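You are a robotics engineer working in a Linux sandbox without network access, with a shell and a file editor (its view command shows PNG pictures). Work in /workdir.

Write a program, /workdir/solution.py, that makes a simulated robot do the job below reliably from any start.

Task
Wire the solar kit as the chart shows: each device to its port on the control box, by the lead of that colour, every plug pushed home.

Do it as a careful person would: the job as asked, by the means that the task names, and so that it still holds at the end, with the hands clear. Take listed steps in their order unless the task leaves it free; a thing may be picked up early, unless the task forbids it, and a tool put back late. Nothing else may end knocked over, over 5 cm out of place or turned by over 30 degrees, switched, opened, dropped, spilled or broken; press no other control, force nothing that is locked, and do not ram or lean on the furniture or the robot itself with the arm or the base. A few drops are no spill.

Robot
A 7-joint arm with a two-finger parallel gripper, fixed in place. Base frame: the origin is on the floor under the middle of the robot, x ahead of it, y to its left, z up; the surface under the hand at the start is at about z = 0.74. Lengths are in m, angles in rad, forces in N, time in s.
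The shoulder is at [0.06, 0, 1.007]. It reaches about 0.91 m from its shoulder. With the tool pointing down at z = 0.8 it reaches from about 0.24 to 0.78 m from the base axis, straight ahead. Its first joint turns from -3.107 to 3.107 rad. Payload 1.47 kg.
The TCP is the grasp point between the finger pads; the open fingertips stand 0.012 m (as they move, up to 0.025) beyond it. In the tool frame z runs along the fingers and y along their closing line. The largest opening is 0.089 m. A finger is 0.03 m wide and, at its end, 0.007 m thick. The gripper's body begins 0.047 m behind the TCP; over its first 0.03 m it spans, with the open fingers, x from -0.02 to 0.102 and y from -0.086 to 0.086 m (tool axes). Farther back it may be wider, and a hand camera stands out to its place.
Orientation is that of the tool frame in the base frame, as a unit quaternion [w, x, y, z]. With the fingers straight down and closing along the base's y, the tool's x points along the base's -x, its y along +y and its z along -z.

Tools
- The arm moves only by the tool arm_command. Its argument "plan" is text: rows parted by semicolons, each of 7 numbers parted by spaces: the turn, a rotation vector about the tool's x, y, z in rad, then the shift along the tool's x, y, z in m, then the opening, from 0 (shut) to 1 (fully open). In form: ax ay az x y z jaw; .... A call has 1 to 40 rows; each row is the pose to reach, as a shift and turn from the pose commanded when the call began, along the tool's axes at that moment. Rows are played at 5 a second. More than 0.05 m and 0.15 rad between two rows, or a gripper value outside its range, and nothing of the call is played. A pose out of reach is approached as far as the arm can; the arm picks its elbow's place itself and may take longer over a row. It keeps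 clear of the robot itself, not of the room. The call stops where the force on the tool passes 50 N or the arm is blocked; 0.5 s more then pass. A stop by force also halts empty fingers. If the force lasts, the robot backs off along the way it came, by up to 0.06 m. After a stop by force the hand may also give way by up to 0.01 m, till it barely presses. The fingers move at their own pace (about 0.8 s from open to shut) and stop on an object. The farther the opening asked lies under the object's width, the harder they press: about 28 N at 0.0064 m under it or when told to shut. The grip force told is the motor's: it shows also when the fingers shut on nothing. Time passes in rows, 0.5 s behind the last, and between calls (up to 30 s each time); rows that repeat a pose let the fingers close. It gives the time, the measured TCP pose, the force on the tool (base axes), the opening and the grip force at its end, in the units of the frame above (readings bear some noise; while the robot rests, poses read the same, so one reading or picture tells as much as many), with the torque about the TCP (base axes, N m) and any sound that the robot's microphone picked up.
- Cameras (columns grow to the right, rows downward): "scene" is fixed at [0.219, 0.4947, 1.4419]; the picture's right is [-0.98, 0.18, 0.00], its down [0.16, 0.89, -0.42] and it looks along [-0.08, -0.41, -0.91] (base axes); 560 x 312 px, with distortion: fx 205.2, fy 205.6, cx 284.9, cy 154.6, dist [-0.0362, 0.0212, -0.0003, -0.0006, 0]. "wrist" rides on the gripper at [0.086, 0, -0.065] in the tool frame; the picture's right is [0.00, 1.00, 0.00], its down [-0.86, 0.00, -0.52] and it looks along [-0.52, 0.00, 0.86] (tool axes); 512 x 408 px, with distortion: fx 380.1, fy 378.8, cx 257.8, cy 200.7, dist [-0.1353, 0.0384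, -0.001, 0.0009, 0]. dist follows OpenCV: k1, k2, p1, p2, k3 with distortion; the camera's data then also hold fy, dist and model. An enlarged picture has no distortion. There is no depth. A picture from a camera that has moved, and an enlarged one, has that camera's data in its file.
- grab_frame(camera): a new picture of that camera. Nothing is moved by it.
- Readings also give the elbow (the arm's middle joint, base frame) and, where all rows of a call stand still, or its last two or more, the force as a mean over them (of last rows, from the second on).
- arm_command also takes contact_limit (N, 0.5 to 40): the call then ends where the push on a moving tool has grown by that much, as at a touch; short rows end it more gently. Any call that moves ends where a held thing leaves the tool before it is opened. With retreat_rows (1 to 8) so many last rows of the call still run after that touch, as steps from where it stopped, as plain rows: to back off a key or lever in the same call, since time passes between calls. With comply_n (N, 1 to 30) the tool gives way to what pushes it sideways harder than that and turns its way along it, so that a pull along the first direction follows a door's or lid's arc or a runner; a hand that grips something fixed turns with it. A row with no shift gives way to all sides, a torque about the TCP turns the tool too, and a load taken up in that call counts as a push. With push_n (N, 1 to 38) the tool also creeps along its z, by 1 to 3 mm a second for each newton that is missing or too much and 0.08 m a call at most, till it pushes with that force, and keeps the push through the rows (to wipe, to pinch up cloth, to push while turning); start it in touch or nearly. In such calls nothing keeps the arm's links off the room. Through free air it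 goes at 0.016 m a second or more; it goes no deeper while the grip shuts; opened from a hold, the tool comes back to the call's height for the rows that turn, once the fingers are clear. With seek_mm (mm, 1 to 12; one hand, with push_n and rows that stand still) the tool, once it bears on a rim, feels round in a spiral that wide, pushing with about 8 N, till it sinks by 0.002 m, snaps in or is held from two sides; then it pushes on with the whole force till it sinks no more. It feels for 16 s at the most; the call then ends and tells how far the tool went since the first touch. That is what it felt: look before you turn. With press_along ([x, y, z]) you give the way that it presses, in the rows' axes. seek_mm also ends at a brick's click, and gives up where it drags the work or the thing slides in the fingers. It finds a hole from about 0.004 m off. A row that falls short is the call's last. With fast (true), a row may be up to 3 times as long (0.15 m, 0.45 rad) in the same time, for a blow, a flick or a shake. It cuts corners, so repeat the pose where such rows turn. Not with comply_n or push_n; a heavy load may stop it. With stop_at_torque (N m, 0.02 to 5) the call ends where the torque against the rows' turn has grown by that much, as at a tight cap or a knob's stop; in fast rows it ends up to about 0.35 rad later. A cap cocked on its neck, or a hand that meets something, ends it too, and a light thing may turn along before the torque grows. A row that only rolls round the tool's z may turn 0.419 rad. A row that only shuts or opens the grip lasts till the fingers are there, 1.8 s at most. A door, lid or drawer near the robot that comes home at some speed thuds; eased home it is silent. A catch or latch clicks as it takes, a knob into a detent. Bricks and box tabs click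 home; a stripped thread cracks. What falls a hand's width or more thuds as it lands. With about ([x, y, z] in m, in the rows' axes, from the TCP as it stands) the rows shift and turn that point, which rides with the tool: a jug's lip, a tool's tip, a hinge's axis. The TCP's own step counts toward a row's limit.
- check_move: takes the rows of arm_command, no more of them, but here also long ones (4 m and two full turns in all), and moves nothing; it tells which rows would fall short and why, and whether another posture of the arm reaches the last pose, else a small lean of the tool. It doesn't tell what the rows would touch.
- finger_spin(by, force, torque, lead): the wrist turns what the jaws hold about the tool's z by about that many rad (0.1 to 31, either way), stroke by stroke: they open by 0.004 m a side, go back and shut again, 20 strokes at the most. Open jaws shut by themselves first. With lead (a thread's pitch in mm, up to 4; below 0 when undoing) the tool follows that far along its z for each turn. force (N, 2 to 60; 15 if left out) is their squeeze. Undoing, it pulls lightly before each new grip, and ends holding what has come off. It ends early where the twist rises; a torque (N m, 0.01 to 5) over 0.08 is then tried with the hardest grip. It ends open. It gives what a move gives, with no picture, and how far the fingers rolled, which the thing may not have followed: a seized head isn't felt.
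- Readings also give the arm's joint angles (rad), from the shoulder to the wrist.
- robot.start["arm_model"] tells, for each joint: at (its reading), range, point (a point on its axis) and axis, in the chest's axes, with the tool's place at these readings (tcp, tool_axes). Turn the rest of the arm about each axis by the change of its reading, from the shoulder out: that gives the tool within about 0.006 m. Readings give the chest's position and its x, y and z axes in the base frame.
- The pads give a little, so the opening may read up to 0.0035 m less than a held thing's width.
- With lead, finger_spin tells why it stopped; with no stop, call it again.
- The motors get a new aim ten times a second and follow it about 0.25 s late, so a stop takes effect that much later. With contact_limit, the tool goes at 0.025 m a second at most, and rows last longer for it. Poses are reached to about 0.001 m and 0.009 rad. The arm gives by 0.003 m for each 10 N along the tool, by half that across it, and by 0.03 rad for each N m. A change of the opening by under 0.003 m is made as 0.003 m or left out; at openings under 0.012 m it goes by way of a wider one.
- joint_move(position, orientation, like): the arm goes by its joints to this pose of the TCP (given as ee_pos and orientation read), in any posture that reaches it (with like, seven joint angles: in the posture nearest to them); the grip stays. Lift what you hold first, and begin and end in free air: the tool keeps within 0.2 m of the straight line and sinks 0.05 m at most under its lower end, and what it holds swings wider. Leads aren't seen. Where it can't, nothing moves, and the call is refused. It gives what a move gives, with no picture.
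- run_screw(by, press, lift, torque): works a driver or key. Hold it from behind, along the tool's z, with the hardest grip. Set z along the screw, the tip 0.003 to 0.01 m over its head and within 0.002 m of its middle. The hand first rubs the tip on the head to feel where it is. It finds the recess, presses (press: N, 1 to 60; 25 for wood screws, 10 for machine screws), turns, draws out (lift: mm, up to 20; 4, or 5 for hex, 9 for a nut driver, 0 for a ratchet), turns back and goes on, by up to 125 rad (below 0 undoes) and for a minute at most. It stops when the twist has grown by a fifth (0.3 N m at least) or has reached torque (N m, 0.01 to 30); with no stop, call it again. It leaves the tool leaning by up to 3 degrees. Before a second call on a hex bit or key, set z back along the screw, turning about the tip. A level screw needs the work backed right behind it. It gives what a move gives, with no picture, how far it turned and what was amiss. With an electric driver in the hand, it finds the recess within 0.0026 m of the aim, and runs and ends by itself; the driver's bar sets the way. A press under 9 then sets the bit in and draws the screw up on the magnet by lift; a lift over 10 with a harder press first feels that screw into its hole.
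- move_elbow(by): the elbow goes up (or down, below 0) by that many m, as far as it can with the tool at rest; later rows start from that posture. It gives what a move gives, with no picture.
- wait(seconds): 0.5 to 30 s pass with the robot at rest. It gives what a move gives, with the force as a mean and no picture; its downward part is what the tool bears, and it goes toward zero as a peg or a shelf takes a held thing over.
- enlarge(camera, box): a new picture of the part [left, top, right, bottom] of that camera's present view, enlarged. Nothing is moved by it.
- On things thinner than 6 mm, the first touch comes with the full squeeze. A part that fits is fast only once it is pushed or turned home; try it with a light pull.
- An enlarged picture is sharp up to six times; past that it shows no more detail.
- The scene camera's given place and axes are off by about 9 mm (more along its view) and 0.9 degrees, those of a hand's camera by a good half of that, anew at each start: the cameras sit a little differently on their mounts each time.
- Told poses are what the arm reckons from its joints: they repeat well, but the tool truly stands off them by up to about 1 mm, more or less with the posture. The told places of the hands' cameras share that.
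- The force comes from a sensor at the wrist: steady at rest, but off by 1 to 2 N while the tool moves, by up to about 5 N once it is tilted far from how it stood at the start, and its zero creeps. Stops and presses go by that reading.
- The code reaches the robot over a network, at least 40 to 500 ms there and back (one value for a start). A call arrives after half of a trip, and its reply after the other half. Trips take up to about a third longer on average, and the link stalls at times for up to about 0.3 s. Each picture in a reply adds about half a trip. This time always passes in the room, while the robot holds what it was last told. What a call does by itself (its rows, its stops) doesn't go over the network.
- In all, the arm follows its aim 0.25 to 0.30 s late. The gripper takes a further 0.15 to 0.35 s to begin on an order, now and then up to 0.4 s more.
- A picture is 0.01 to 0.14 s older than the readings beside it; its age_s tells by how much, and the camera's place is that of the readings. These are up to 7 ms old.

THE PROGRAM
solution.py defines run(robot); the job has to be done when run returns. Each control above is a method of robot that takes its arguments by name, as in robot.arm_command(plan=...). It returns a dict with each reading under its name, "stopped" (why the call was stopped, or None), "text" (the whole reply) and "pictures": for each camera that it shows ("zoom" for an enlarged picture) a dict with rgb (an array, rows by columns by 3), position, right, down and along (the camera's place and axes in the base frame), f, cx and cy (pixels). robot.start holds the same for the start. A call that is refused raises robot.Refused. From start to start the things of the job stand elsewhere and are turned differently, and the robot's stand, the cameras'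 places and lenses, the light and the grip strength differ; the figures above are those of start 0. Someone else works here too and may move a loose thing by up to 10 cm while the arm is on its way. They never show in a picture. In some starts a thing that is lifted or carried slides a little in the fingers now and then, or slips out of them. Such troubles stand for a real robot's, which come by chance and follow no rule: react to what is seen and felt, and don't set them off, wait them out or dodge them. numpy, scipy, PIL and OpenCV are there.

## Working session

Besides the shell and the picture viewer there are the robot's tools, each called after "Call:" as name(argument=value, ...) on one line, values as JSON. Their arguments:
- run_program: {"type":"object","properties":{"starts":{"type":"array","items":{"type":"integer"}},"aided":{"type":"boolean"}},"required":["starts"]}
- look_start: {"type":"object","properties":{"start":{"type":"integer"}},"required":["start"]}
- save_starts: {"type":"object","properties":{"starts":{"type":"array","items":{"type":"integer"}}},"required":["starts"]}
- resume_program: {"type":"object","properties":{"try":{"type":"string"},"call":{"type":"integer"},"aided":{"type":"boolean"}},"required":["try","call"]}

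Start 0 reads:
t: 0.0
ee_pos: [0.4153, -0.0381, 1.0544]
orientation: [0.0, 0.0, 1.0, -0.001]
ft_force: [0.0, 0.0, 0.0]
ft_torque: [0.0, 0.0, 0.0]
opening: 0.0888
finger_force: 0.0
joint angles: [1.255, -0.885, -0.899, 2.142, -0.653, 1.635, -2.608]
elbow: [0.0349, -0.2081, 1.2182]
chest position: [0.0001, -0.0, 1.0069]
chest axes: [[1.0, 0.0004, 0.0], [-0.0004, 1.0, 0.0], [0.0, 0.0, 1.0]]
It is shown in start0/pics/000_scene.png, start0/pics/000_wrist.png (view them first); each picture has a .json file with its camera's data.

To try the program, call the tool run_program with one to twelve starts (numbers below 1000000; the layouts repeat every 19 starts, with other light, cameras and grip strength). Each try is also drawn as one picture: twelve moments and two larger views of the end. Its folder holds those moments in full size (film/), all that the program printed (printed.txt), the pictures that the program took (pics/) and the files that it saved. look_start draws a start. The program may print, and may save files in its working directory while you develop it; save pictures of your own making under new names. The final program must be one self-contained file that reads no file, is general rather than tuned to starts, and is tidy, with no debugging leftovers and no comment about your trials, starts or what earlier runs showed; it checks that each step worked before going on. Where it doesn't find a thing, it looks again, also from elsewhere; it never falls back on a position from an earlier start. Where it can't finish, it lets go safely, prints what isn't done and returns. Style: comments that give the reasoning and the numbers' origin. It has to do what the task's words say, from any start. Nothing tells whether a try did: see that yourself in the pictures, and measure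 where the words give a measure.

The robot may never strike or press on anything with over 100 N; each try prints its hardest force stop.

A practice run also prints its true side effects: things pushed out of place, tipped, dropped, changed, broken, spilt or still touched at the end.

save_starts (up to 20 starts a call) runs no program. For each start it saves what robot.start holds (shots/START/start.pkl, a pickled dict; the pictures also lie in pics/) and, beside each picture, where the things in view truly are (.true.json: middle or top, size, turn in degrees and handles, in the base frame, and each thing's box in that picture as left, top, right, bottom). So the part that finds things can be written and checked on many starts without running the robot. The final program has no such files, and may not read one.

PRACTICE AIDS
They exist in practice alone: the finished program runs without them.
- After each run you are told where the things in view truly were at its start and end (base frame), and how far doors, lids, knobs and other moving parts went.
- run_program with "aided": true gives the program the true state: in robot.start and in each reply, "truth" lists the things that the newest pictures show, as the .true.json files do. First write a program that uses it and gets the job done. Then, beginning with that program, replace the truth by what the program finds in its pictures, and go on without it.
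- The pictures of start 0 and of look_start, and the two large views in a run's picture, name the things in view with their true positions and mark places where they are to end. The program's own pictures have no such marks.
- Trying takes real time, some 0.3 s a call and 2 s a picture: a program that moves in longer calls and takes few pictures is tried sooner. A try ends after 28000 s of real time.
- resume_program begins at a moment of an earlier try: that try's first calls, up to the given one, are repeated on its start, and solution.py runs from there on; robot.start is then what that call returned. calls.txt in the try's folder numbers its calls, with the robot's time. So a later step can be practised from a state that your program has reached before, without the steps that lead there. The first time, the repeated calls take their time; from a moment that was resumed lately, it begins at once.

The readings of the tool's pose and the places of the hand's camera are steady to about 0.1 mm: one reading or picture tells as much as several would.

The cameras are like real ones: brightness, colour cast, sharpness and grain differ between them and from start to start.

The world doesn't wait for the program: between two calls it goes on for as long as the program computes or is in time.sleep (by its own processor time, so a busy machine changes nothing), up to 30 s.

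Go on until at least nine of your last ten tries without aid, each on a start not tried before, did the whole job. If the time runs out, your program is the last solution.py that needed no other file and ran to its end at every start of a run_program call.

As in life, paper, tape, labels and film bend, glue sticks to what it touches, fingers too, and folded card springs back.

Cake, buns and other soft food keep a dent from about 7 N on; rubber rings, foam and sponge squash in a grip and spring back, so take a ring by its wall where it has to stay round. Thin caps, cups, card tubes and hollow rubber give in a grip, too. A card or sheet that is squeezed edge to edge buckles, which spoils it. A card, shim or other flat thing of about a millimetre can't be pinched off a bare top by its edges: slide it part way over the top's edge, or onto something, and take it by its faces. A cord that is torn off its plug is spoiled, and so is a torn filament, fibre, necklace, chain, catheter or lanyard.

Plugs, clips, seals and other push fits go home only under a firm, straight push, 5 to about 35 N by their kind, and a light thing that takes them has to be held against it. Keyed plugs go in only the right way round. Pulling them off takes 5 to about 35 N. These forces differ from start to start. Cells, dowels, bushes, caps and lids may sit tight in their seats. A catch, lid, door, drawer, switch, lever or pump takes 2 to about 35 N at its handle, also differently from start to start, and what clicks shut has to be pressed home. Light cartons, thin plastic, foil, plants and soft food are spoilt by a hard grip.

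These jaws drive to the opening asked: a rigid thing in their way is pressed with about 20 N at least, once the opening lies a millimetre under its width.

```bash
cd /workdir; ls -laR . | head -50; cat start0/pics/*.json; nproc; free -g; python3 -c "import cv2, numpy, scipy; print(cv2.__version__, numpy.__version__, scipy.__version__)"
```

```text
.:
total 16
drwxr-xr-x  4 agent agent 4096 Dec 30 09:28 .
drwxr-xr-x 22 root  root  4096 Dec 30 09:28 ..
drwxr-xr-x  2 agent agent 4096 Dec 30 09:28 pics
drwxr-xr-x  3 agent agent 4096 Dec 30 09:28 start0

./pics:
total 8
drwxr-xr-x 2 agent agent 4096 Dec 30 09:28 .
drwxr-xr-x 4 agent agent 4096 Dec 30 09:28 ..

./start0:
total 12
drwxr-xr-x 3 agent agent 4096 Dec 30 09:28 .
drwxr-xr-x 4 agent agent 4096 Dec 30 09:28 ..
drwxr-xr-x 2 agent agent 4096 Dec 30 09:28 pics

./start0/pics:
total 584
drwxr-xr-x 2 agent agent   4096 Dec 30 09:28 .
drwxr-xr-x 3 agent agent   4096 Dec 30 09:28 ..
-rw-r--r-- 1 agent agent    275 Jan  1  1970 000_scene.json
-rw-r--r-- 1 agent agent 251418 Jan  1  1970 000_scene.png
-rw-r--r-- 1 agent agent    274 Jan  1  1970 000_wrist.json
-rw-r--r-- 1 agent agent 323654 Jan  1  1970 000_wrist.png
{"position": [0.219, 0.4947, 1.4419], "right": [-0.9837, 0.1798, 0.0], "down": [0.163, 0.8919, -0.4219], "along": [-0.0758, -0.415, -0.9067], "f": 205.2, "cx": 284.9, "cy": 154.6, "fy": 205.6, "dist": [-0.0362, 0.0212, -0.0003, -0.0006, 0], "model": "radial", "age_s": 0.044}{"position": [0.3282, -0.038, 1.119], "right": [0.0016, 1.0, -0.0013], "down": [0.8562, -0.0006, 0.5166], "along": [0.5166, -0.0019, -0.8562], "f": 380.1, "cx": 257.8, "cy": 200.7, "fy": 378.8, "dist": [-0.1353, 0.0384, -0.001, 0.0009, 0], "model": "radial", "age_s": 0.038}2
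               total        used        free      shared  buff/cache   available
Mem:               3           0           3           0           0           3
Swap:              0           0           0
4.12.0 2.3.5 1.16.1
```

View /workdir/start0/pics/000_scene.png

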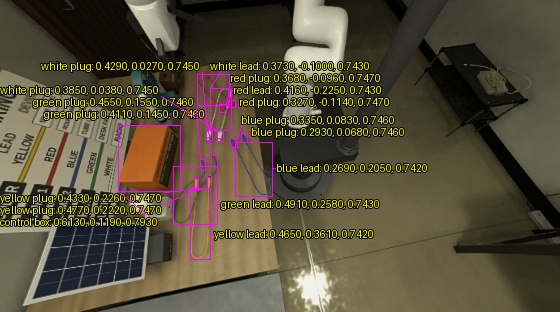

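View /workdir/start0/pics/000_wrist.png

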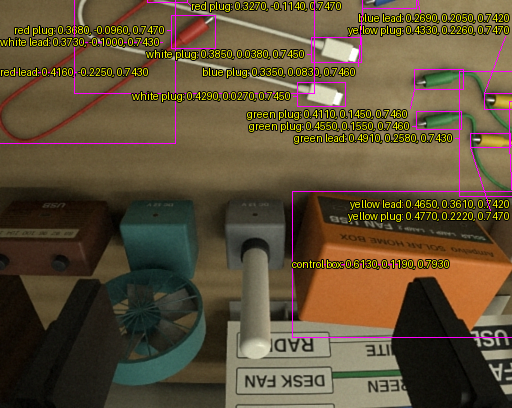

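Call:
save_starts(starts=[0,1,2,3,4,5,6,7,8,9,10,11,12,13,14,15,16,17,18])

```text
shots/0: start.pkl, pics/000_scene.true.json, pics/000_wrist.true.json
shots/1: start.pkl, pics/000_scene.true.json, pics/000_wrist.true.json
shots/2: start.pkl, pics/000_scene.true.json, pics/000_wrist.true.json
shots/3: start.pkl, pics/000_scene.true.json, pics/000_wrist.true.json
shots/4: start.pkl, pics/000_scene.true.json, pics/000_wrist.true.json
shots/5: start.pkl, pics/000_scene.true.json, pics/000_wrist.true.json
shots/6: start.pkl, pics/000_scene.true.json, pics/000_wrist.true.json
shots/7: start.pkl, pics/000_scene.true.json, pics/000_wrist.true.json
shots/8: start.pkl, pics/000_scene.true.json, pics/000_wrist.true.json
shots/9: start.pkl, pics/000_scene.true.json, pics/000_wrist.true.json
shots/10: start.pkl, pics/000_scene.true.json, pics/000_wrist.true.json
shots/11: start.pkl, pics/000_scene.true.json, pics/000_wrist.true.json
shots/12: start.pkl, pics/000_scene.true.json, pics/000_wrist.true.json
shots/13: start.pkl, pics/000_scene.true.json, pics/000_wrist.true.json
shots/14: start.pkl, pics/000_scene.true.json, pics/000_wrist.true.json
shots/15: start.pkl, pics/000_scene.true.json, pics/000_wrist.true.json
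shots/16: start.pkl, pics/000_scene.true.json, pics/000_wrist.true.json
shots/17: start.pkl, pics/000_scene.true.json, pics/000_wrist.true.json
shots/18: start.pkl, pics/000_scene.true.json, pics/000_wrist.true.json
```

Call:
look_start(start=1)

```text
t: 0.0
ee_pos: [0.3913, 0.0261, 1.0538]
orientation: [0.001, -0.001, 1.0, -0.001]
ft_force: [0.0, 0.0, 0.0]
ft_torque: [0.0, 0.0, 0.0]
opening: 0.0889
finger_force: 0.2
joint angles: [1.276, -0.86, -0.796, 2.22, -0.574, 1.597, -2.471]
elbow: [0.039, -0.2001, 1.2259]
chest position: [-0.0, 0.0001, 1.0071]
chest axes: [[1.0, 0.0004, 0.0], [-0.0004, 1.0, 0.0], [0.0, 0.0, 1.0]]
pictures: runs/002_start1/pics/000_scene.png, runs/002_start1/pics/000_wrist.png
```

```bash
cd /workdir; ls -R shots/0 runs; cat shots/0/pics/000_scene.true.json; echo; cat shots/0/pics/000_wrist.true.json; python3 -c "
import pickle
d=pickle.load(open('shots/0/start.pkl','rb'))
for k,v in d.items():
    if k=='pictures':
        for c,p in v.items():
            print(c,{a:(b.shape if hasattr(b,'shape') else b) for a,b in p.items()})
    else: print(k,repr(v))
"
```

```text
runs:
002_start1

runs/002_start1:
pics

runs/002_start1/pics:
000_scene.json
000_scene.png
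000_wrist.json
000_wrist.png

shots/0:
pics
start.pkl

shots/0/pics:
000_scene.json
000_scene.png
000_scene.true.json
000_wrist.json
000_wrist.png
000_wrist.true.json
{"time_s": 0.0, "things": [{"name": "yellow lead", "centre": [0.465, 0.361, 0.742], "corners": [[0.434, 0.247, 0.746], [0.479, 0.244, 0.746], [0.49, 0.458, 0.742], [0.456, 0.461, 0.742]], "top_z": 0.746, "box": [190, 188, 210, 259]}, {"name": "yellow plug", "centre": [0.433, 0.226, 0.747], "size": [0.013, 0.013, 0.048], "yaw": 176.0, "tilt": 90, "foot_top_z": [0.74, 0.753], "box": [207, 175, 211, 188]}, {"name": "yellow plug", "centre": [0.477, 0.222, 0.747], "size": [0.013, 0.013, 0.048], "yaw": 176.0, "tilt": 90, "foot_top_z": [0.74, 0.753], "box": [194, 177, 198, 190]}, {"name": "red lead", "centre": [0.416, -0.225, 0.743], "corners": [[0.338, -0.133, 0.747], [0.449, -0.321, 0.742], [0.476, -0.305, 0.742], [0.38, -0.115, 0.748]], "top_z": 0.748, "box": [197, 74, 229, 105]}, {"name": "red plug", "centre": [0.327, -0.114, 0.747], "size": [0.013, 0.013, 0.048], "yaw": 29.0, "tilt": 89, "foot_top_z": [0.739, 0.754], "box": [228, 100, 235, 107]}, {"name": "red plug", "centre": [0.368, -0.096, 0.747], "size": [0.013, 0.013, 0.048], "yaw": 32.0, "tilt": 88, "foot_top_z": [0.739, 0.755], "box": [219, 104, 226, 112]}, {"name": "blue lead", "centre": [0.269, 0.205, 0.742], "corners": [[0.221, 0.293, 0.742], [0.286, 0.089, 0.746], [0.328, 0.103, 0.746], [0.253, 0.304, 0.742]], "top_z": 0.746, "box": [235, 142, 272, 196]}, {"name": "blue plug", "centre": [0.293, 0.068, 0.746], "size": [0.013, 0.013, 0.048], "yaw": -161.0, "tilt": 90, "foot_top_z": [0.74, 0.753], "box": [241, 133, 247, 142]}, {"name": "blue plug", "centre": [0.335, 0.083, 0.746], "size": [0.013, 0.013, 0.048], "yaw": -161.0, "tilt": 90, "foot_top_z":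 [0.74, 0.753], "box": [230, 138, 237, 147]}, {"name": "green lead", "centre": [0.491, 0.258, 0.743], "corners": [[0.406, 0.171, 0.746], [0.407, 0.167, 0.746], [0.551, 0.333, 0.742], [0.521, 0.35, 0.742]], "top_z": 0.747, "box": [173, 166, 217, 224]}, {"name": "green plug", "centre": [0.411, 0.145, 0.746], "size": [0.013, 0.013, 0.048], "yaw": -168.0, "tilt": 90, "foot_top_z": [0.74, 0.753], "box": [211, 155, 217, 166]}, {"name": "green plug", "centre": [0.455, 0.155, 0.746], "size": [0.013, 0.013, 0.048], "yaw": -168.0, "tilt": 90, "foot_top_z": [0.74, 0.753], "box": [200, 159, 205, 170]}, {"name": "white lead", "centre": [0.373, -0.1, 0.743], "corners": [[0.332, -0.191, 0.744], [0.365, -0.2, 0.746], [0.424, 0.006, 0.745], [0.38, 0.018, 0.746]], "top_z": 0.746, "box": [210, 88, 231, 130]}, {"name": "white plug", "centre": [0.385, 0.038, 0.745], "size": [0.017, 0.011, 0.047], "yaw": -14.0, "tilt": 90, "foot_top_z": [0.74, 0.751], "box": [217, 130, 223, 141]}, {"name": "white plug", "centre": [0.429, 0.027, 0.745], "size": [0.017, 0.011, 0.047], "yaw": -14.0, "tilt": 90, "foot_top_z": [0.74, 0.751], "box": [206, 129, 212, 140]}, {"name": "control box", "centre": [0.613, 0.119, 0.793], "size": [0.21, 0.11, 0.105], "yaw": -99.0, "tilt": 0, "foot_top_z": [0.74, 0.845], "box": [118, 125, 180, 191]}]}
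{"time_s": 0.0, "things": [{"name": "yellow lead", "centre": [0.465, 0.361, 0.742], "corners": [[0.434, 0.247, 0.746], [0.479, 0.244, 0.746], [0.49, 0.458, 0.742], [0.456, 0.461, 0.742]], "top_z": 0.746, "box": [509, 101, 528, 145]}, {"name": "yellow plug", "centre": [0.433, 0.226, 0.747], "size": [0.013, 0.013, 0.048], "yaw": 176.0, "tilt": 90, "foot_top_z": [0.74, 0.753], "box": [484, 93, 526, 109]}, {"name": "yellow plug", "centre": [0.477, 0.222, 0.747], "size": [0.013, 0.013, 0.048], "yaw": 176.0, "tilt": 90, "foot_top_z": [0.74, 0.753], "box": [470, 133, 510, 147]}, {"name": "red lead", "centre": [0.416, -0.225, 0.743], "corners": [[0.338, -0.133, 0.747], [0.449, -0.321, 0.742], [0.476, -0.305, 0.742], [0.38, -0.115, 0.748]], "top_z": 0.748, "box": [-4, -3, 175, 143]}, {"name": "red plug", "centre": [0.327, -0.114, 0.747], "size": [0.013, 0.013, 0.048], "yaw": 29.0, "tilt": 89, "foot_top_z": [0.739, 0.754], "box": [147, -19, 187, 2]}, {"name": "red plug", "centre": [0.368, -0.096, 0.747], "size": [0.013, 0.013, 0.048], "yaw": 32.0, "tilt": 88, "foot_top_z": [0.739, 0.755], "box": [171, 15, 215, 48]}, {"name": "blue lead", "centre": [0.269, 0.205, 0.742], "corners": [[0.221, 0.293, 0.742], [0.286, 0.089, 0.746], [0.328, 0.103, 0.746], [0.253, 0.304, 0.742]], "top_z": 0.746, "box": [415, -16, 425, -11]}, {"name": "blue plug", "centre": [0.293, 0.068, 0.746], "size": [0.013, 0.013, 0.048], "yaw": -161.0, "tilt": 90, "foot_top_z": [0.74, 0.753]}, {"name": "blue plug", "centre": [0.335, 0.083, 0.746], "size": [0.013, 0.013, 0.048], "yaw": -161.0, "tilt": 90, "foot_top_z": [0.74, 0.753], "box": [362, -18, 416, 8]}, {"name": "green lead", "centre": [0.491, 0.258, 0.743], "corners": [[0.406, 0.171, 0.746], [0.407, 0.167, 0.746], [0.551, 0.333, 0.742], [0.521, 0.35, 0.742]],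 "top_z": 0.747, "box": [459, 71, 528, 196]}, {"name": "green plug", "centre": [0.411, 0.145, 0.746], "size": [0.013, 0.013, 0.048], "yaw": -168.0, "tilt": 90, "foot_top_z": [0.74, 0.753], "box": [414, 69, 463, 89]}, {"name": "green plug", "centre": [0.455, 0.155, 0.746], "size": [0.013, 0.013, 0.048], "yaw": -168.0, "tilt": 90, "foot_top_z": [0.74, 0.753], "box": [416, 111, 461, 129]}, {"name": "white lead", "centre": [0.373, -0.1, 0.743], "corners": [[0.332, -0.191, 0.744], [0.365, -0.2, 0.746], [0.424, 0.006, 0.745], [0.38, 0.018, 0.746]], "top_z": 0.746, "box": [74, -17, 314, 93]}, {"name": "white plug", "centre": [0.385, 0.038, 0.745], "size": [0.017, 0.011, 0.047], "yaw": -14.0, "tilt": 90, "foot_top_z": [0.74, 0.751], "box": [311, 37, 361, 62]}, {"name": "white plug", "centre": [0.429, 0.027, 0.745], "size": [0.017, 0.011, 0.047], "yaw": -14.0, "tilt": 90, "foot_top_z": [0.74, 0.751], "box": [297, 82, 345, 106]}, {"name": "control box", "centre": [0.613, 0.119, 0.793], "size": [0.21, 0.11, 0.105], "yaw": -99.0, "tilt": 0, "foot_top_z": [0.74, 0.845], "box": [292, 191, 514, 337]}]}stopped None
text 't: 0.0\nee_pos: [0.4153, -0.0381, 1.0544]\norientation: [0.0, 0.0, 1.0, -0.001]\nft_force: [0.0, 0.0, 0.0]\nft_torque: [0.0, 0.0, 0.0]\nopening: 0.0888\nfinger_force: 0.0\njoint angles: [1.255, -0.885, -0.899, 2.142, -0.653, 1.635, -2.608]\nelbow: [0.0349, -0.2081, 1.2182]\nchest position: [0.0001, -0.0, 1.0069]\nchest axes: [[1.0, 0.0004, 0.0], [-0.0004, 1.0, 0.0], [0.0, 0.0, 1.0]]'
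t 0.0
ee_pos [0.4153, -0.0381, 1.0544]
orientation [0.0, 0.0, 1.0, -0.001]
ft_force [0.0, 0.0, 0.0]
ft_torque [0.0, 0.0, 0.0]
opening 0.0888
finger_force 0.0
joint angles [1.255, -0.885, -0.899, 2.142, -0.653, 1.635, -2.608]
elbow [0.0349, -0.2081, 1.2182]
chest position [0.0001, -0.0, 1.0069]
chest axes [[1.0, 0.0004, 0.0], [-0.0004, 1.0, 0.0], [0.0, 0.0, 1.0]]
scene {'position': (3,), 'right': (3,), 'down': (3,), 'along': (3,), 'f': 205.2, 'cx': 284.9, 'cy': 154.6, 'fy': 205.6, 'dist': (5,), 'model': 'radial', 'age_s': 0.044, 'rgb': (312, 560, 3)}
wrist {'position': (3,), 'right': (3,), 'down': (3,), 'along': (3,), 'f': 380.1, 'cx': 257.8, 'cy': 200.7, 'fy': 378.8, 'dist': (5,), 'model': 'radial', 'age_s': 0.038, 'rgb': (408, 512, 3)}
arm_model {'at': [1.25559, -0.88401, -0.89815, 2.14082, -0.65293, 1.63502, -2.607], 'range': [[-3.05433, 3.05433], [-2.02458, 2.05949], [-3.05433, 3.05433], [-0.05236, 3.15905], [-3.05433, 3.05433], [-1.65806, 3.10669], [-3.05433, 3.05433]], 'point': [[0.06, 0.0, 0.0], [0.06, 0.0, 0.0], [-0.0103, -0.2154, 0.1858], [0.0352, -0.2084, 0.2111], [0.3498, -0.0766, 0.2943], [0.3498, -0.0766, 0.2943], [0.4153, -0.038, 0.1973]], 'axis': [[0.0, 0.0, 1.0], [-0.9507, 0.3101, 0.0], [-0.2398, -0.7352, 0.634], [-0.4386, 0.6647, 0.6049], [0.8586, 0.5087, 0.0636], [-0.5097, 0.8604, -0.0017], [0.0003, -0.0018, -1.0]], 'slides': [False, False, False, False, False, False, False], 'tcp': [0.4153, -0.0383, 0.0475], 'tool_axes': [[-1.0, -0.0001, -0.0003], [-0.0001, 1.0, -0.0018], [0.0003, -0.0018, -1.0]]}
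```

View /workdir/runs/002_start1/pics/000_scene.png

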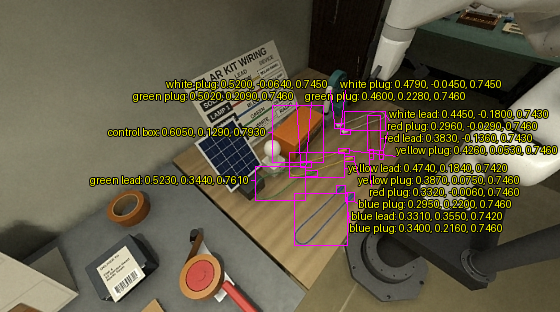

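```bash
cd /workdir; mkdir -p v; cat > sheet.py <<'E'
import pickle, numpy as np, cv2
for cam,n,name in (('wrist',6,'w'),('scene',6,'s')):
    ims=[]
    for s in range(19):
        d=pickle.load(open(f'shots/{s}/start.pkl','rb'))
        im=d['pictures'][cam]['rgb'][:,:,::-1].copy()
        cv2.putText(im,str(s),(5,20),0,0.7,(0,255,255),2)
        ims.append(im)
        if cam=='scene': 
            p=d['pictures'][cam]; print(s,d['ee_pos'],im.shape,p['position'],p['along'],p['f'],d['pictures']['wrist']['f'],d['pictures']['wrist']['rgb'].shape)
    for k in range(0,19,n):
        g=ims[k:k+n]
        while len(g)<n: g.append(np.zeros_like(ims[0]))
        cv2.imwrite(f'v/{name}{k//n}.png',np.vstack([np.hstack(g[:3]),np.hstack(g[3:])]))
E
python3 sheet.py
```

```text
0 [0.4153, -0.0381, 1.0544] (312, 560, 3) [0.219  0.4947 1.4419] [-0.0758 -0.415  -0.9067] 205.2 380.1 (408, 512, 3)
1 [0.3913, 0.0261, 1.0538] (312, 560, 3) [0.2251 0.6439 1.4434] [ 0.3981 -0.4731 -0.7859] 219.5 380.1 (408, 512, 3)
2 [0.3914, 0.0179, 1.0638] (312, 560, 3) [0.2219 0.6417 1.2839] [ 0.1431 -0.6533 -0.7435] 172.5 380.1 (408, 512, 3)
3 [0.4677, -0.2271, 1.0594] (312, 560, 3) [0.2174 0.6413 1.4445] [-0.2009 -0.6772 -0.7079] 246.4 380.1 (408, 512, 3)
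4 [0.3807, 0.0921, 1.0759] (312, 560, 3) [0.0529 0.4937 1.4428] [ 0.2274 -0.4913 -0.8408] 231.7 380.1 (408, 512, 3)
5 [0.4702, 0.2527, 1.1231] (312, 560, 3) [ 0.229  -0.4948  1.446 ] [ 0.7052  0.4044 -0.5823] 202.6 380.1 (408, 512, 3)
6 [0.1672, 0.3437, 1.0503] (312, 560, 3) [ 0.4036 -0.6384  1.2893] [ 0.2775  0.905  -0.3226] 203.2 380.1 (408, 512, 3)
7 [0.3464, 0.3479, 1.0538] (312, 560, 3) [ 0.3936 -0.4952  1.4435] [-0.5034  0.375  -0.7785] 206.1 380.1 (408, 512, 3)
8 [0.3015, 0.4372, 1.0286] (312, 560, 3) [0.0549 0.4995 1.2817] [ 0.3845 -0.0453 -0.922 ] 184.6 380.1 (408, 512, 3)
9 [0.3683, 0.1329, 1.0554] (312, 560, 3) [0.0593 0.6467 1.4453] [ 0.7247 -0.261  -0.6377] 228.2 380.1 (408, 512, 3)
10 [0.3593, 0.1814, 1.1059] (312, 560, 3) [0.0512 0.4856 1.2815] [ 0.0569 -0.769  -0.6367] 233.4 380.1 (408, 512, 3)
11 [0.3881, 0.0554, 1.071] (312, 560, 3) [0.2181 0.6415 1.2841] [-0.1533 -0.6627 -0.733 ] 173.6 380.1 (408, 512, 3)
12 [0.359, 0.2921, 1.1117] (312, 560, 3) [0.0575 0.646  1.2839] [ 0.5864 -0.3075 -0.7494] 172.5 380.1 (408, 512, 3)
13 [0.4209, 0.0198, 1.0938] (312, 560, 3) [0.0545 0.643  1.2837] [ 0.3531 -0.5429 -0.762 ] 172.5 380.1 (408, 512, 3)
14 [0.1818, 0.4709, 1.1247] (312, 560, 3) [ 0.4032 -0.6391  1.2876] [ 0.2479  0.855  -0.4556] 215.8 380.1 (408, 512, 3)
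15 [0.2462, 0.3066, 1.0577] (312, 560, 3) [ 0.3953 -0.4928  1.4441] [-0.3691  0.5627 -0.7397] 235.9 380.1 (408, 512, 3)
16 [0.4387, 0.2617, 1.0411] (312, 560, 3) [ 0.2244 -0.4917  1.2849] [ 0.3437  0.6537 -0.6742] 216.9 380.1 (408, 512, 3)
17 [-0.0223, 0.4646, 1.1079] (312, 560, 3) [0.3966 0.4983 1.4412] [-0.2632 -0.1366 -0.955 ] 172.5 380.1 (408, 512, 3)
18 [0.3971, 0.0443, 1.0887] (312, 560, 3) [0.2265 0.4996 1.2826] [ 0.5113 -0.0305 -0.8589] 172.5 380.1 (408, 512, 3)
```

View /workdir/v/w0.png

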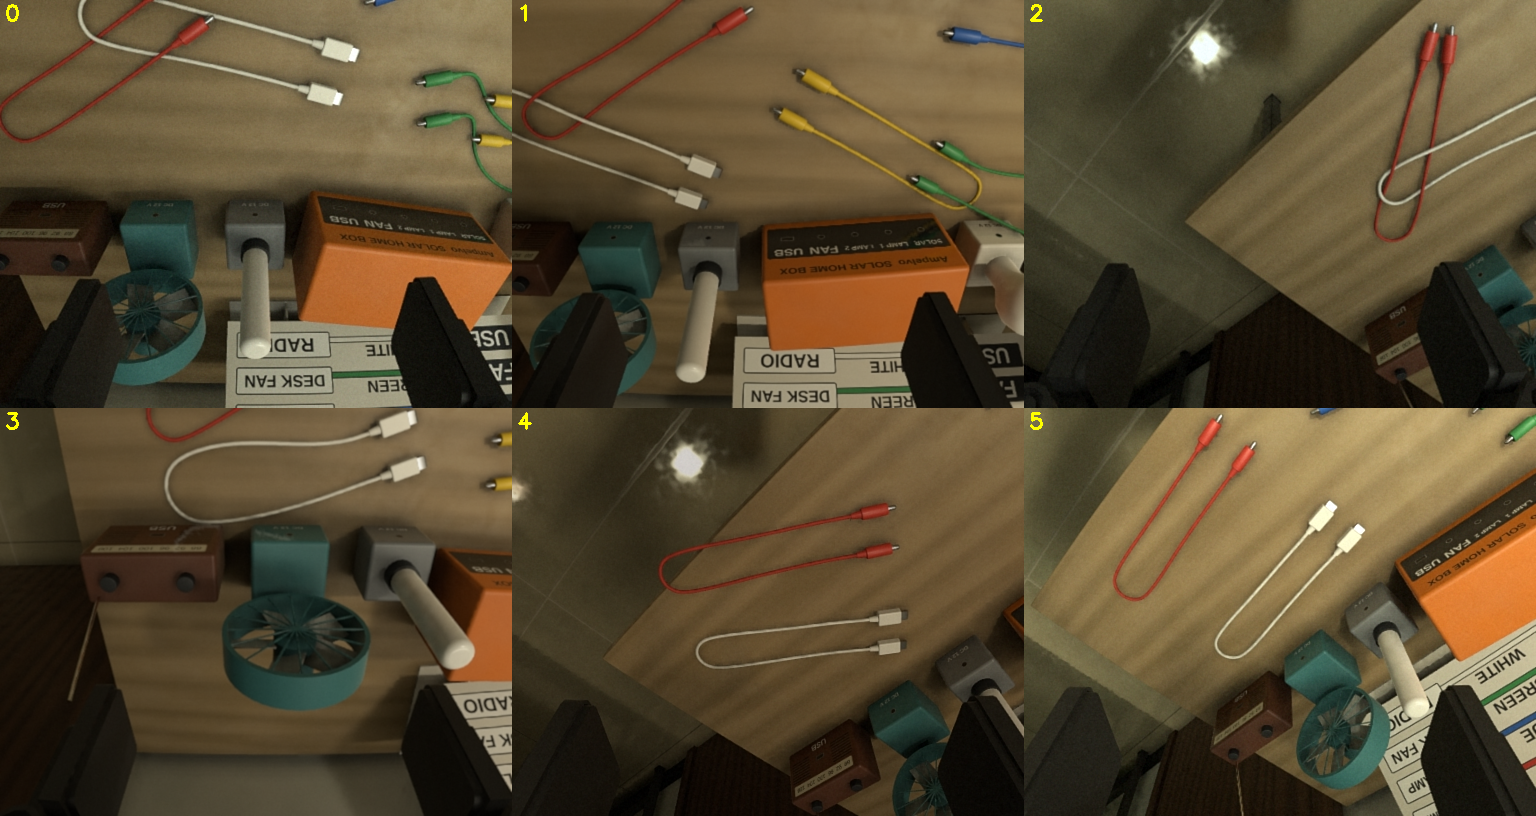

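View /workdir/v/s0.png

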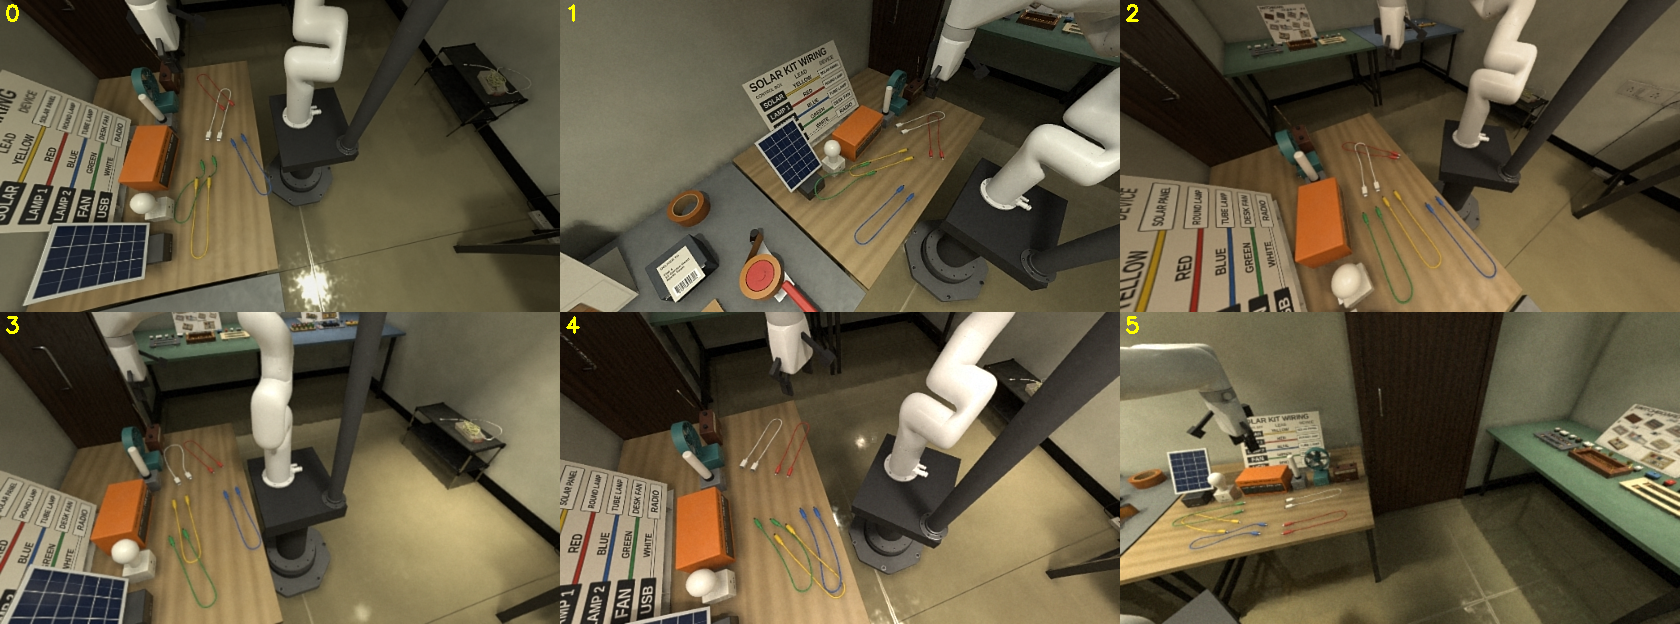

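View /workdir/v/s1.png

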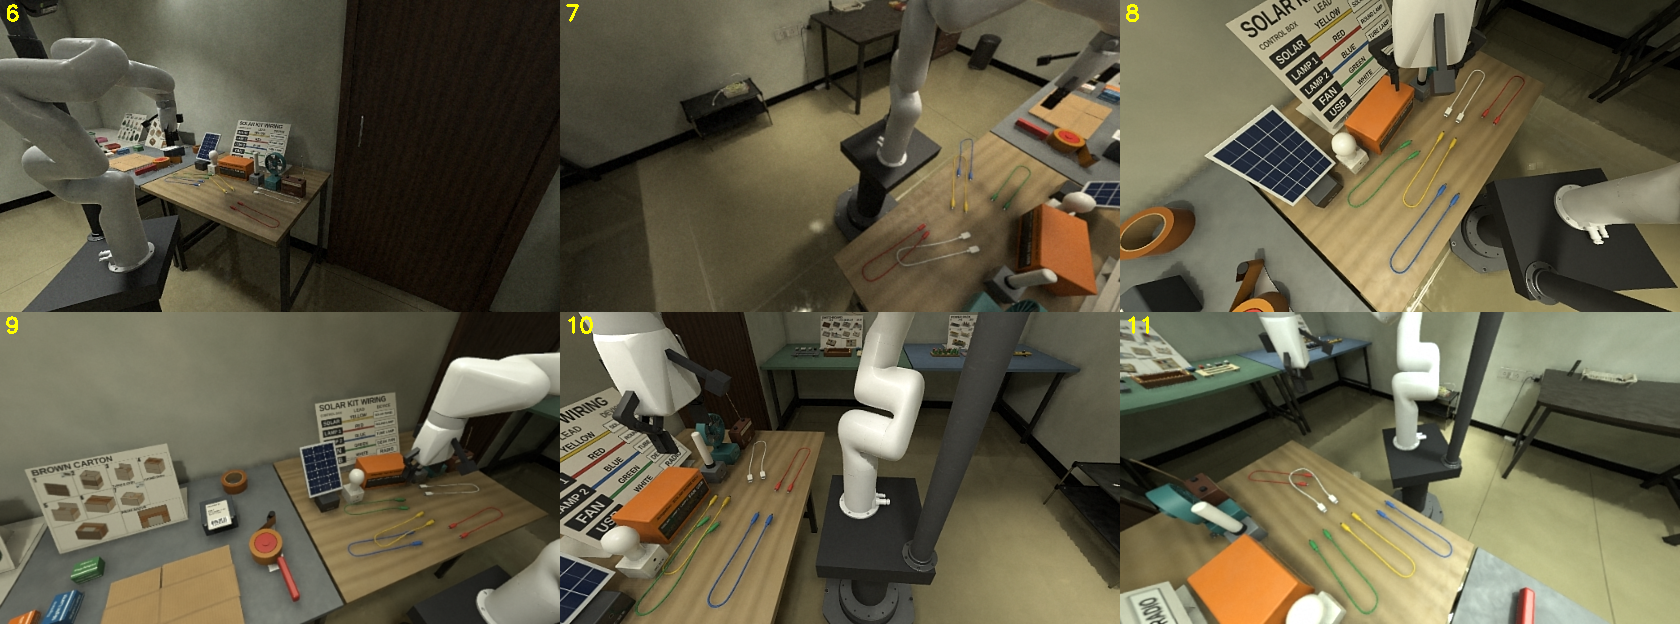

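View /workdir/v/s2.png

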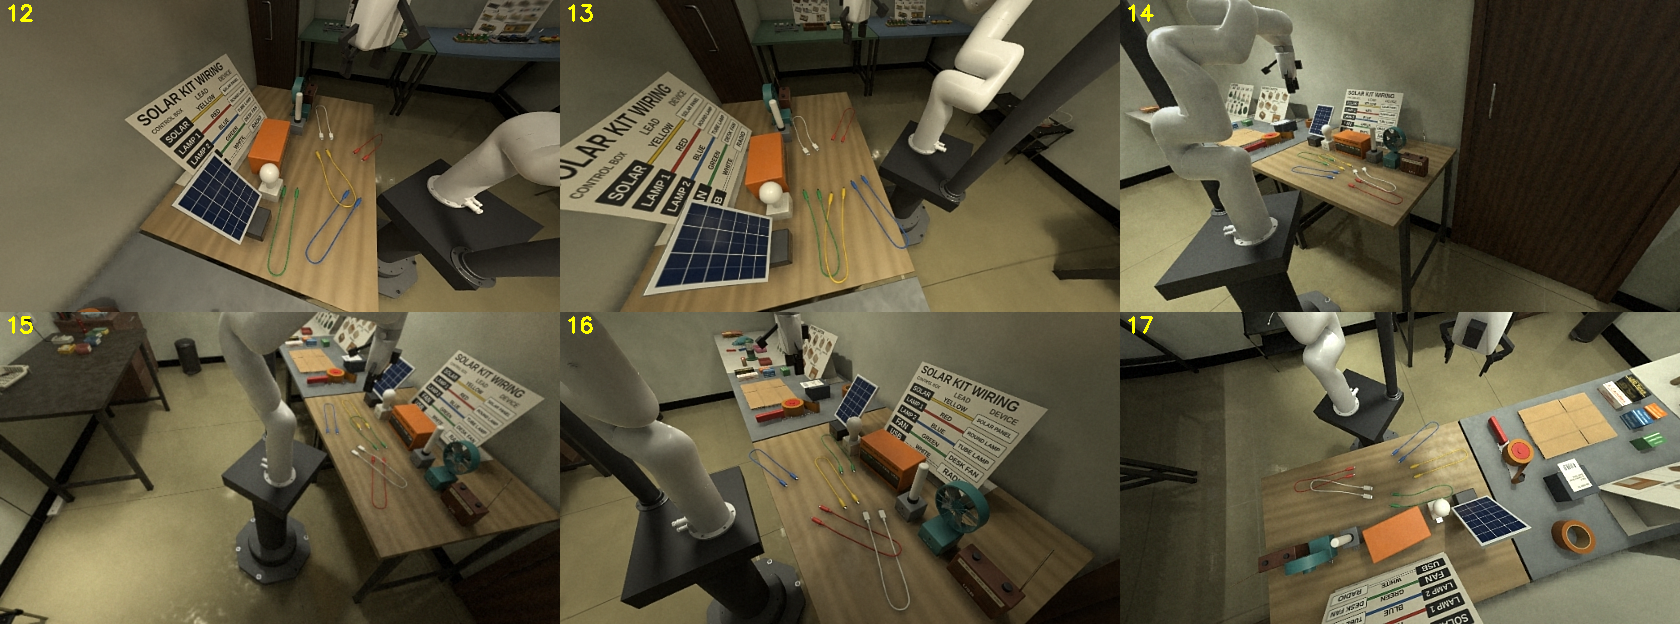

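View /workdir/v/w1.png

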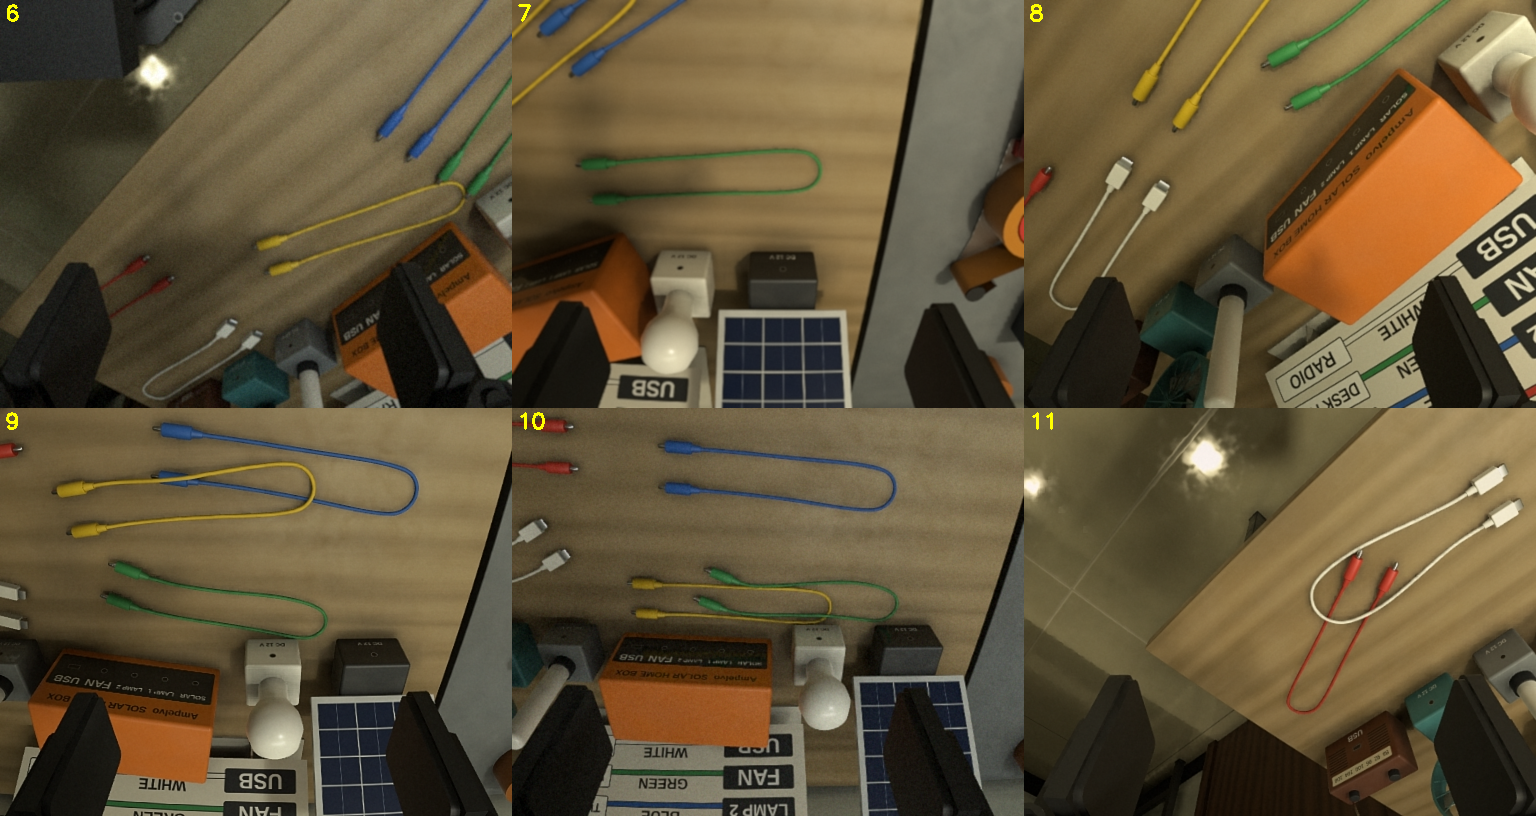

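View /workdir/v/w2.png

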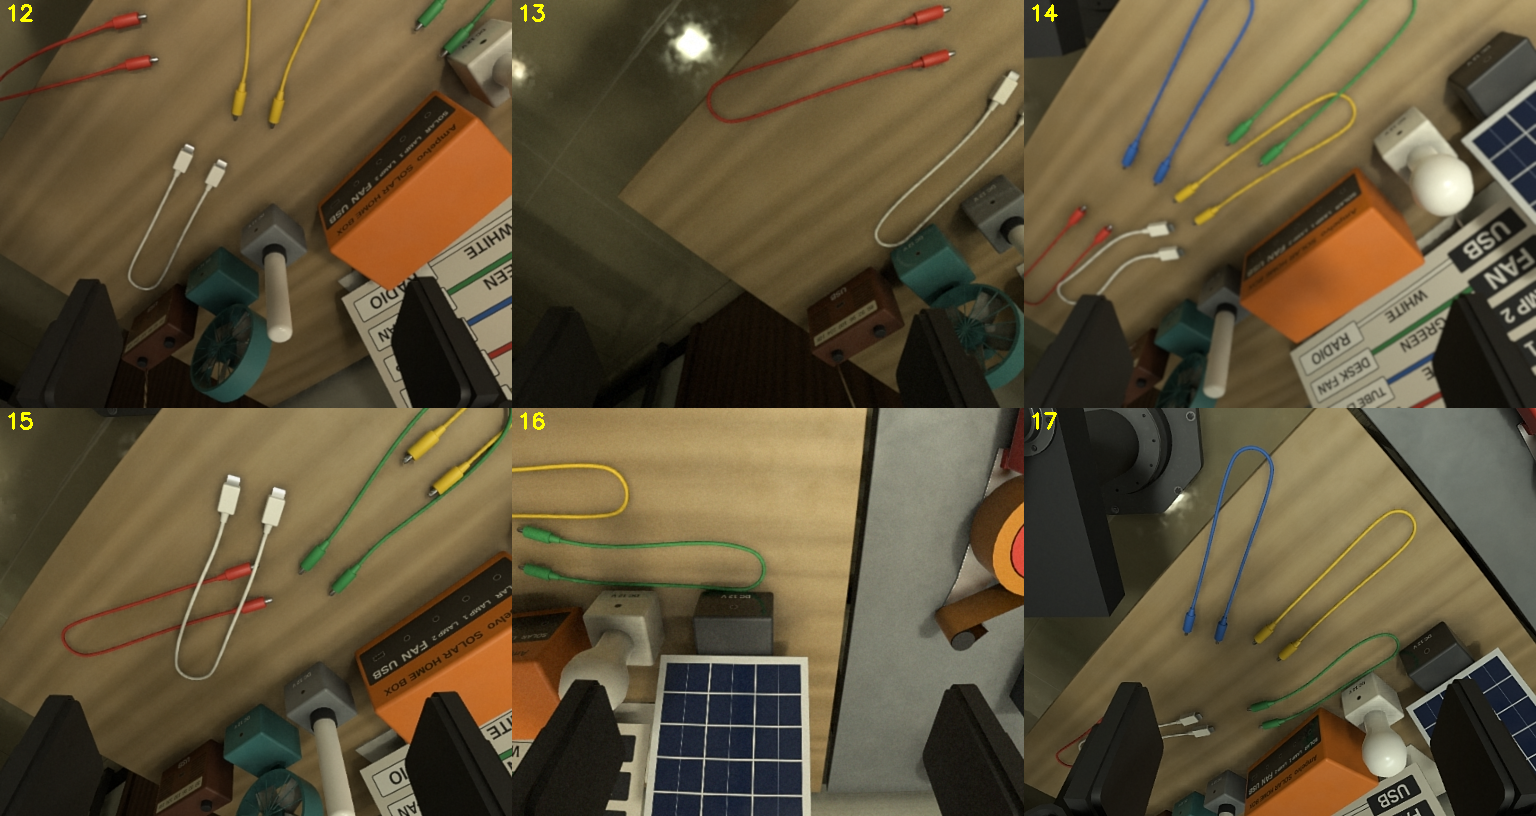

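```bash
cd /workdir; python3 -c "
import json,pickle,numpy as np
for s in range(19):
    t=json.load(open(f'shots/{s}/pics/000_scene.true.json'))['things']
    d=pickle.load(open(f'shots/{s}/start.pkl','rb'))
    b=[x for x in t if x['name']=='control box']
    print(s,d['orientation'],d['chest position'],[(x['centre'],x['yaw'],x['size']) for x in b], sorted(set(x['name'] for x in t)-{c+' '+k for c in ('red','blue','green','white','yellow') for k in ('lead','plug')}))
"
```

```text
0 [0.0, 0.0, 1.0, -0.001] [0.0001, -0.0, 1.0069] [([0.613, 0.119, 0.793], -99.0, [0.21, 0.11, 0.105])] ['control box']
1 [0.001, -0.001, 1.0, -0.001] [-0.0, 0.0001, 1.0071] [([0.605, 0.129, 0.793], -85.0, [0.21, 0.11, 0.105])] ['control box']
2 [0.0, 0.0, 1.0, 0.0] [0.0001, -0.0001, 1.007] [] []
3 [0.0, 0.0, 1.0, 0.0] [-0.0, -0.0001, 1.0072] [([0.587, 0.073, 0.793], -92.0, [0.21, 0.11, 0.105])] ['control box']
4 [0.0, 0.0, 1.0, -0.001] [-0.0001, -0.0003, 1.0071] [] []
5 [0.0, 0.0, 1.0, -0.001] [0.0, 0.0001, 1.007] [([0.562, 0.516, 0.793], -52.0, [0.21, 0.11, 0.105])] ['control box']
6 [0.0, 0.0, 1.0, 0.0] [-0.0, 0.0001, 1.0069] [([0.45, 0.567, 0.793], -41.0, [0.21, 0.11, 0.105])] ['control box']
7 [-0.001, -0.001, 1.0, 0.0] [0.0, -0.0, 1.0067] [] ['red tape gun']
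8 [0.0, 0.0, 1.0, 0.0] [-0.0001, -0.0, 1.0069] [([0.398, 0.529, 0.793], -37.0, [0.21, 0.11, 0.105])] ['control box']
9 [0.0, -0.001, 1.0, -0.001] [-0.0001, -0.0001, 1.0068] [([0.64, -0.029, 0.793], -100.0, [0.21, 0.11, 0.105])] ['control box']
10 [0.0, -0.001, 1.0, 0.0] [0.0001, -0.0, 1.007] [([0.628, 0.083, 0.793], -93.0, [0.21, 0.11, 0.105])] ['control box']
11 [0.0, 0.0, 1.0, 0.0] [-0.0002, -0.0001, 1.0069] [] []
12 [0.001, 0.0, 1.0, 0.001] [0.0, -0.0, 1.007] [([0.498, 0.484, 0.793], -39.0, [0.21, 0.11, 0.105])] ['control box']
13 [0.0, 0.0, 1.0, 0.0] [-0.0001, 0.0002, 1.007] [] []
14 [0.0, 0.0, 1.0, 0.0] [-0.0001, -0.0, 1.0072] [([0.419, 0.527, 0.793], -47.0, [0.21, 0.11, 0.105])] ['control box']
15 [0.0, 0.001, 1.0, 0.001] [-0.0, -0.0, 1.007] [([0.427, 0.542, 0.793], -48.0, [0.21, 0.11, 0.105])] ['control box']
16 [0.0, -0.001, 1.0, 0.0] [0.0001, -0.0, 1.0069] [] ['red tape gun']
17 [0.0, 0.0, 1.0, 0.001] [0.0002, -0.0001, 1.007] [] []
18 [-0.001, -0.001, 1.0, -0.001] [0.0001, -0.0, 1.0069] [] []
```

```bash
cd /workdir; cat > base.py <<'E'
import numpy as np, cv2, pickle, time
from scipy.spatial.transform import Rotation as Rot

def qR(q):
    return Rot.from_quat([q[1],q[2],q[3],q[0]]).as_matrix()
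def tool(yaw,lean=0.0):
    """yaw: heading of tool's -x; lean: fingers point forward by that much"""
    R0=np.array([[-1,0,0],[0,1,0],[0,0,-1.]])
    return Rot.from_euler('z',yaw).as_matrix()@Rot.from_euler('y',-lean).as_matrix()@R0
class Arm:
    def __init__(s,robot):
        s.r=robot; s.last=robot.start; s.sync(); s.jaw=min(1,s.last['opening']/0.089); s.n=0
    def sync(s):
        s.p=np.array(s.last['ee_pos'],float); s.R=qR(s.last['orientation'])
    def rows(s,way,step=0.04,turn=0.13):
        p,R,j=s.p,s.R,s.jaw; out=[]
        for (p1,R1,j1) in way:
            p1=p if p1 is None else np.array(p1,float); R1=R if R1 is None else R1; j1=j if j1 is None else j1
            rv=Rot.from_matrix(R.T@R1).as_rotvec()
            n=max(1,int(np.ceil(max(np.linalg.norm(p1-p)/step,np.linalg.norm(rv)/turn))))
            for k in range(1,n+1):
                out.append((p+(p1-p)*k/n,R@Rot.from_rotvec(rv*k/n).as_matrix(),j1))
            p,R,j=p1,R1,j1
        return out
    def text(s,rows):
        return '; '.join(' '.join('%.5f'%v for v in [*Rot.from_matrix(s.R.T@R).as_rotvec(),*(s.R.T@(p-s.p)),j]) for p,R,j in rows)
    def go(s,way,step=0.04,turn=0.13,**kw):
        rows=s.rows(way,step,turn)
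        while rows:
            part,rows=rows[:20],rows[20:]
            s.last=s.r.arm_command(plan=s.text(part),**kw)
            s.p,s.R,s.jaw=part[-1]
            if s.last['stopped']:
                print('STOP',s.last['text']); s.sync(); break
        e=np.array(s.last['ee_pos'])-s.p
        print('err',np.round(e*1000,1),np.round(Rot.from_matrix(s.R.T@qR(s.last['orientation'])).as_rotvec(),4),'pics',list(s.last.get('pictures',{})),'t',s.last['t'],'q',s.last['joint angles'],'F',s.last['ft_force'])
        return s.last
    def save(s,name,rep):
        pickle.dump(rep,open(name+'.pkl','wb'))
E
cat > ex1.py <<'E'
def run(robot):
    a=Arm(robot)
    print(robot.start.get('truth'))
    print(dir(robot))
    for i,y in enumerate((0.42,0.28,0.12,-0.05,-0.17,-0.28)):
        r=a.go([((0.46,y,0.88),tool(0,0.35),1)])
        if i==0: print(r['text']); print(r.keys())
        g=robot.grab_frame(camera='wrist'); a.save(f'g{i}',g)
        if i==0: print(g['text'],g.keys())
        z=robot.enlarge(camera='wrist',box=[156,100,356,260]); a.save(f'z{i}',z)
        if i==0: print(z['text'],{k:(v.shape if k=='rgb' else v) for k,v in z['pictures']['zoom'].items()})
    r=a.go([((0.46,0.1,1.0),tool(0,0.7),1)])
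    g=robot.grab_frame(camera='wrist'); a.save(f'gc',g)
E
cat base.py ex1.py > solution.py
```

```text
(no output)
```

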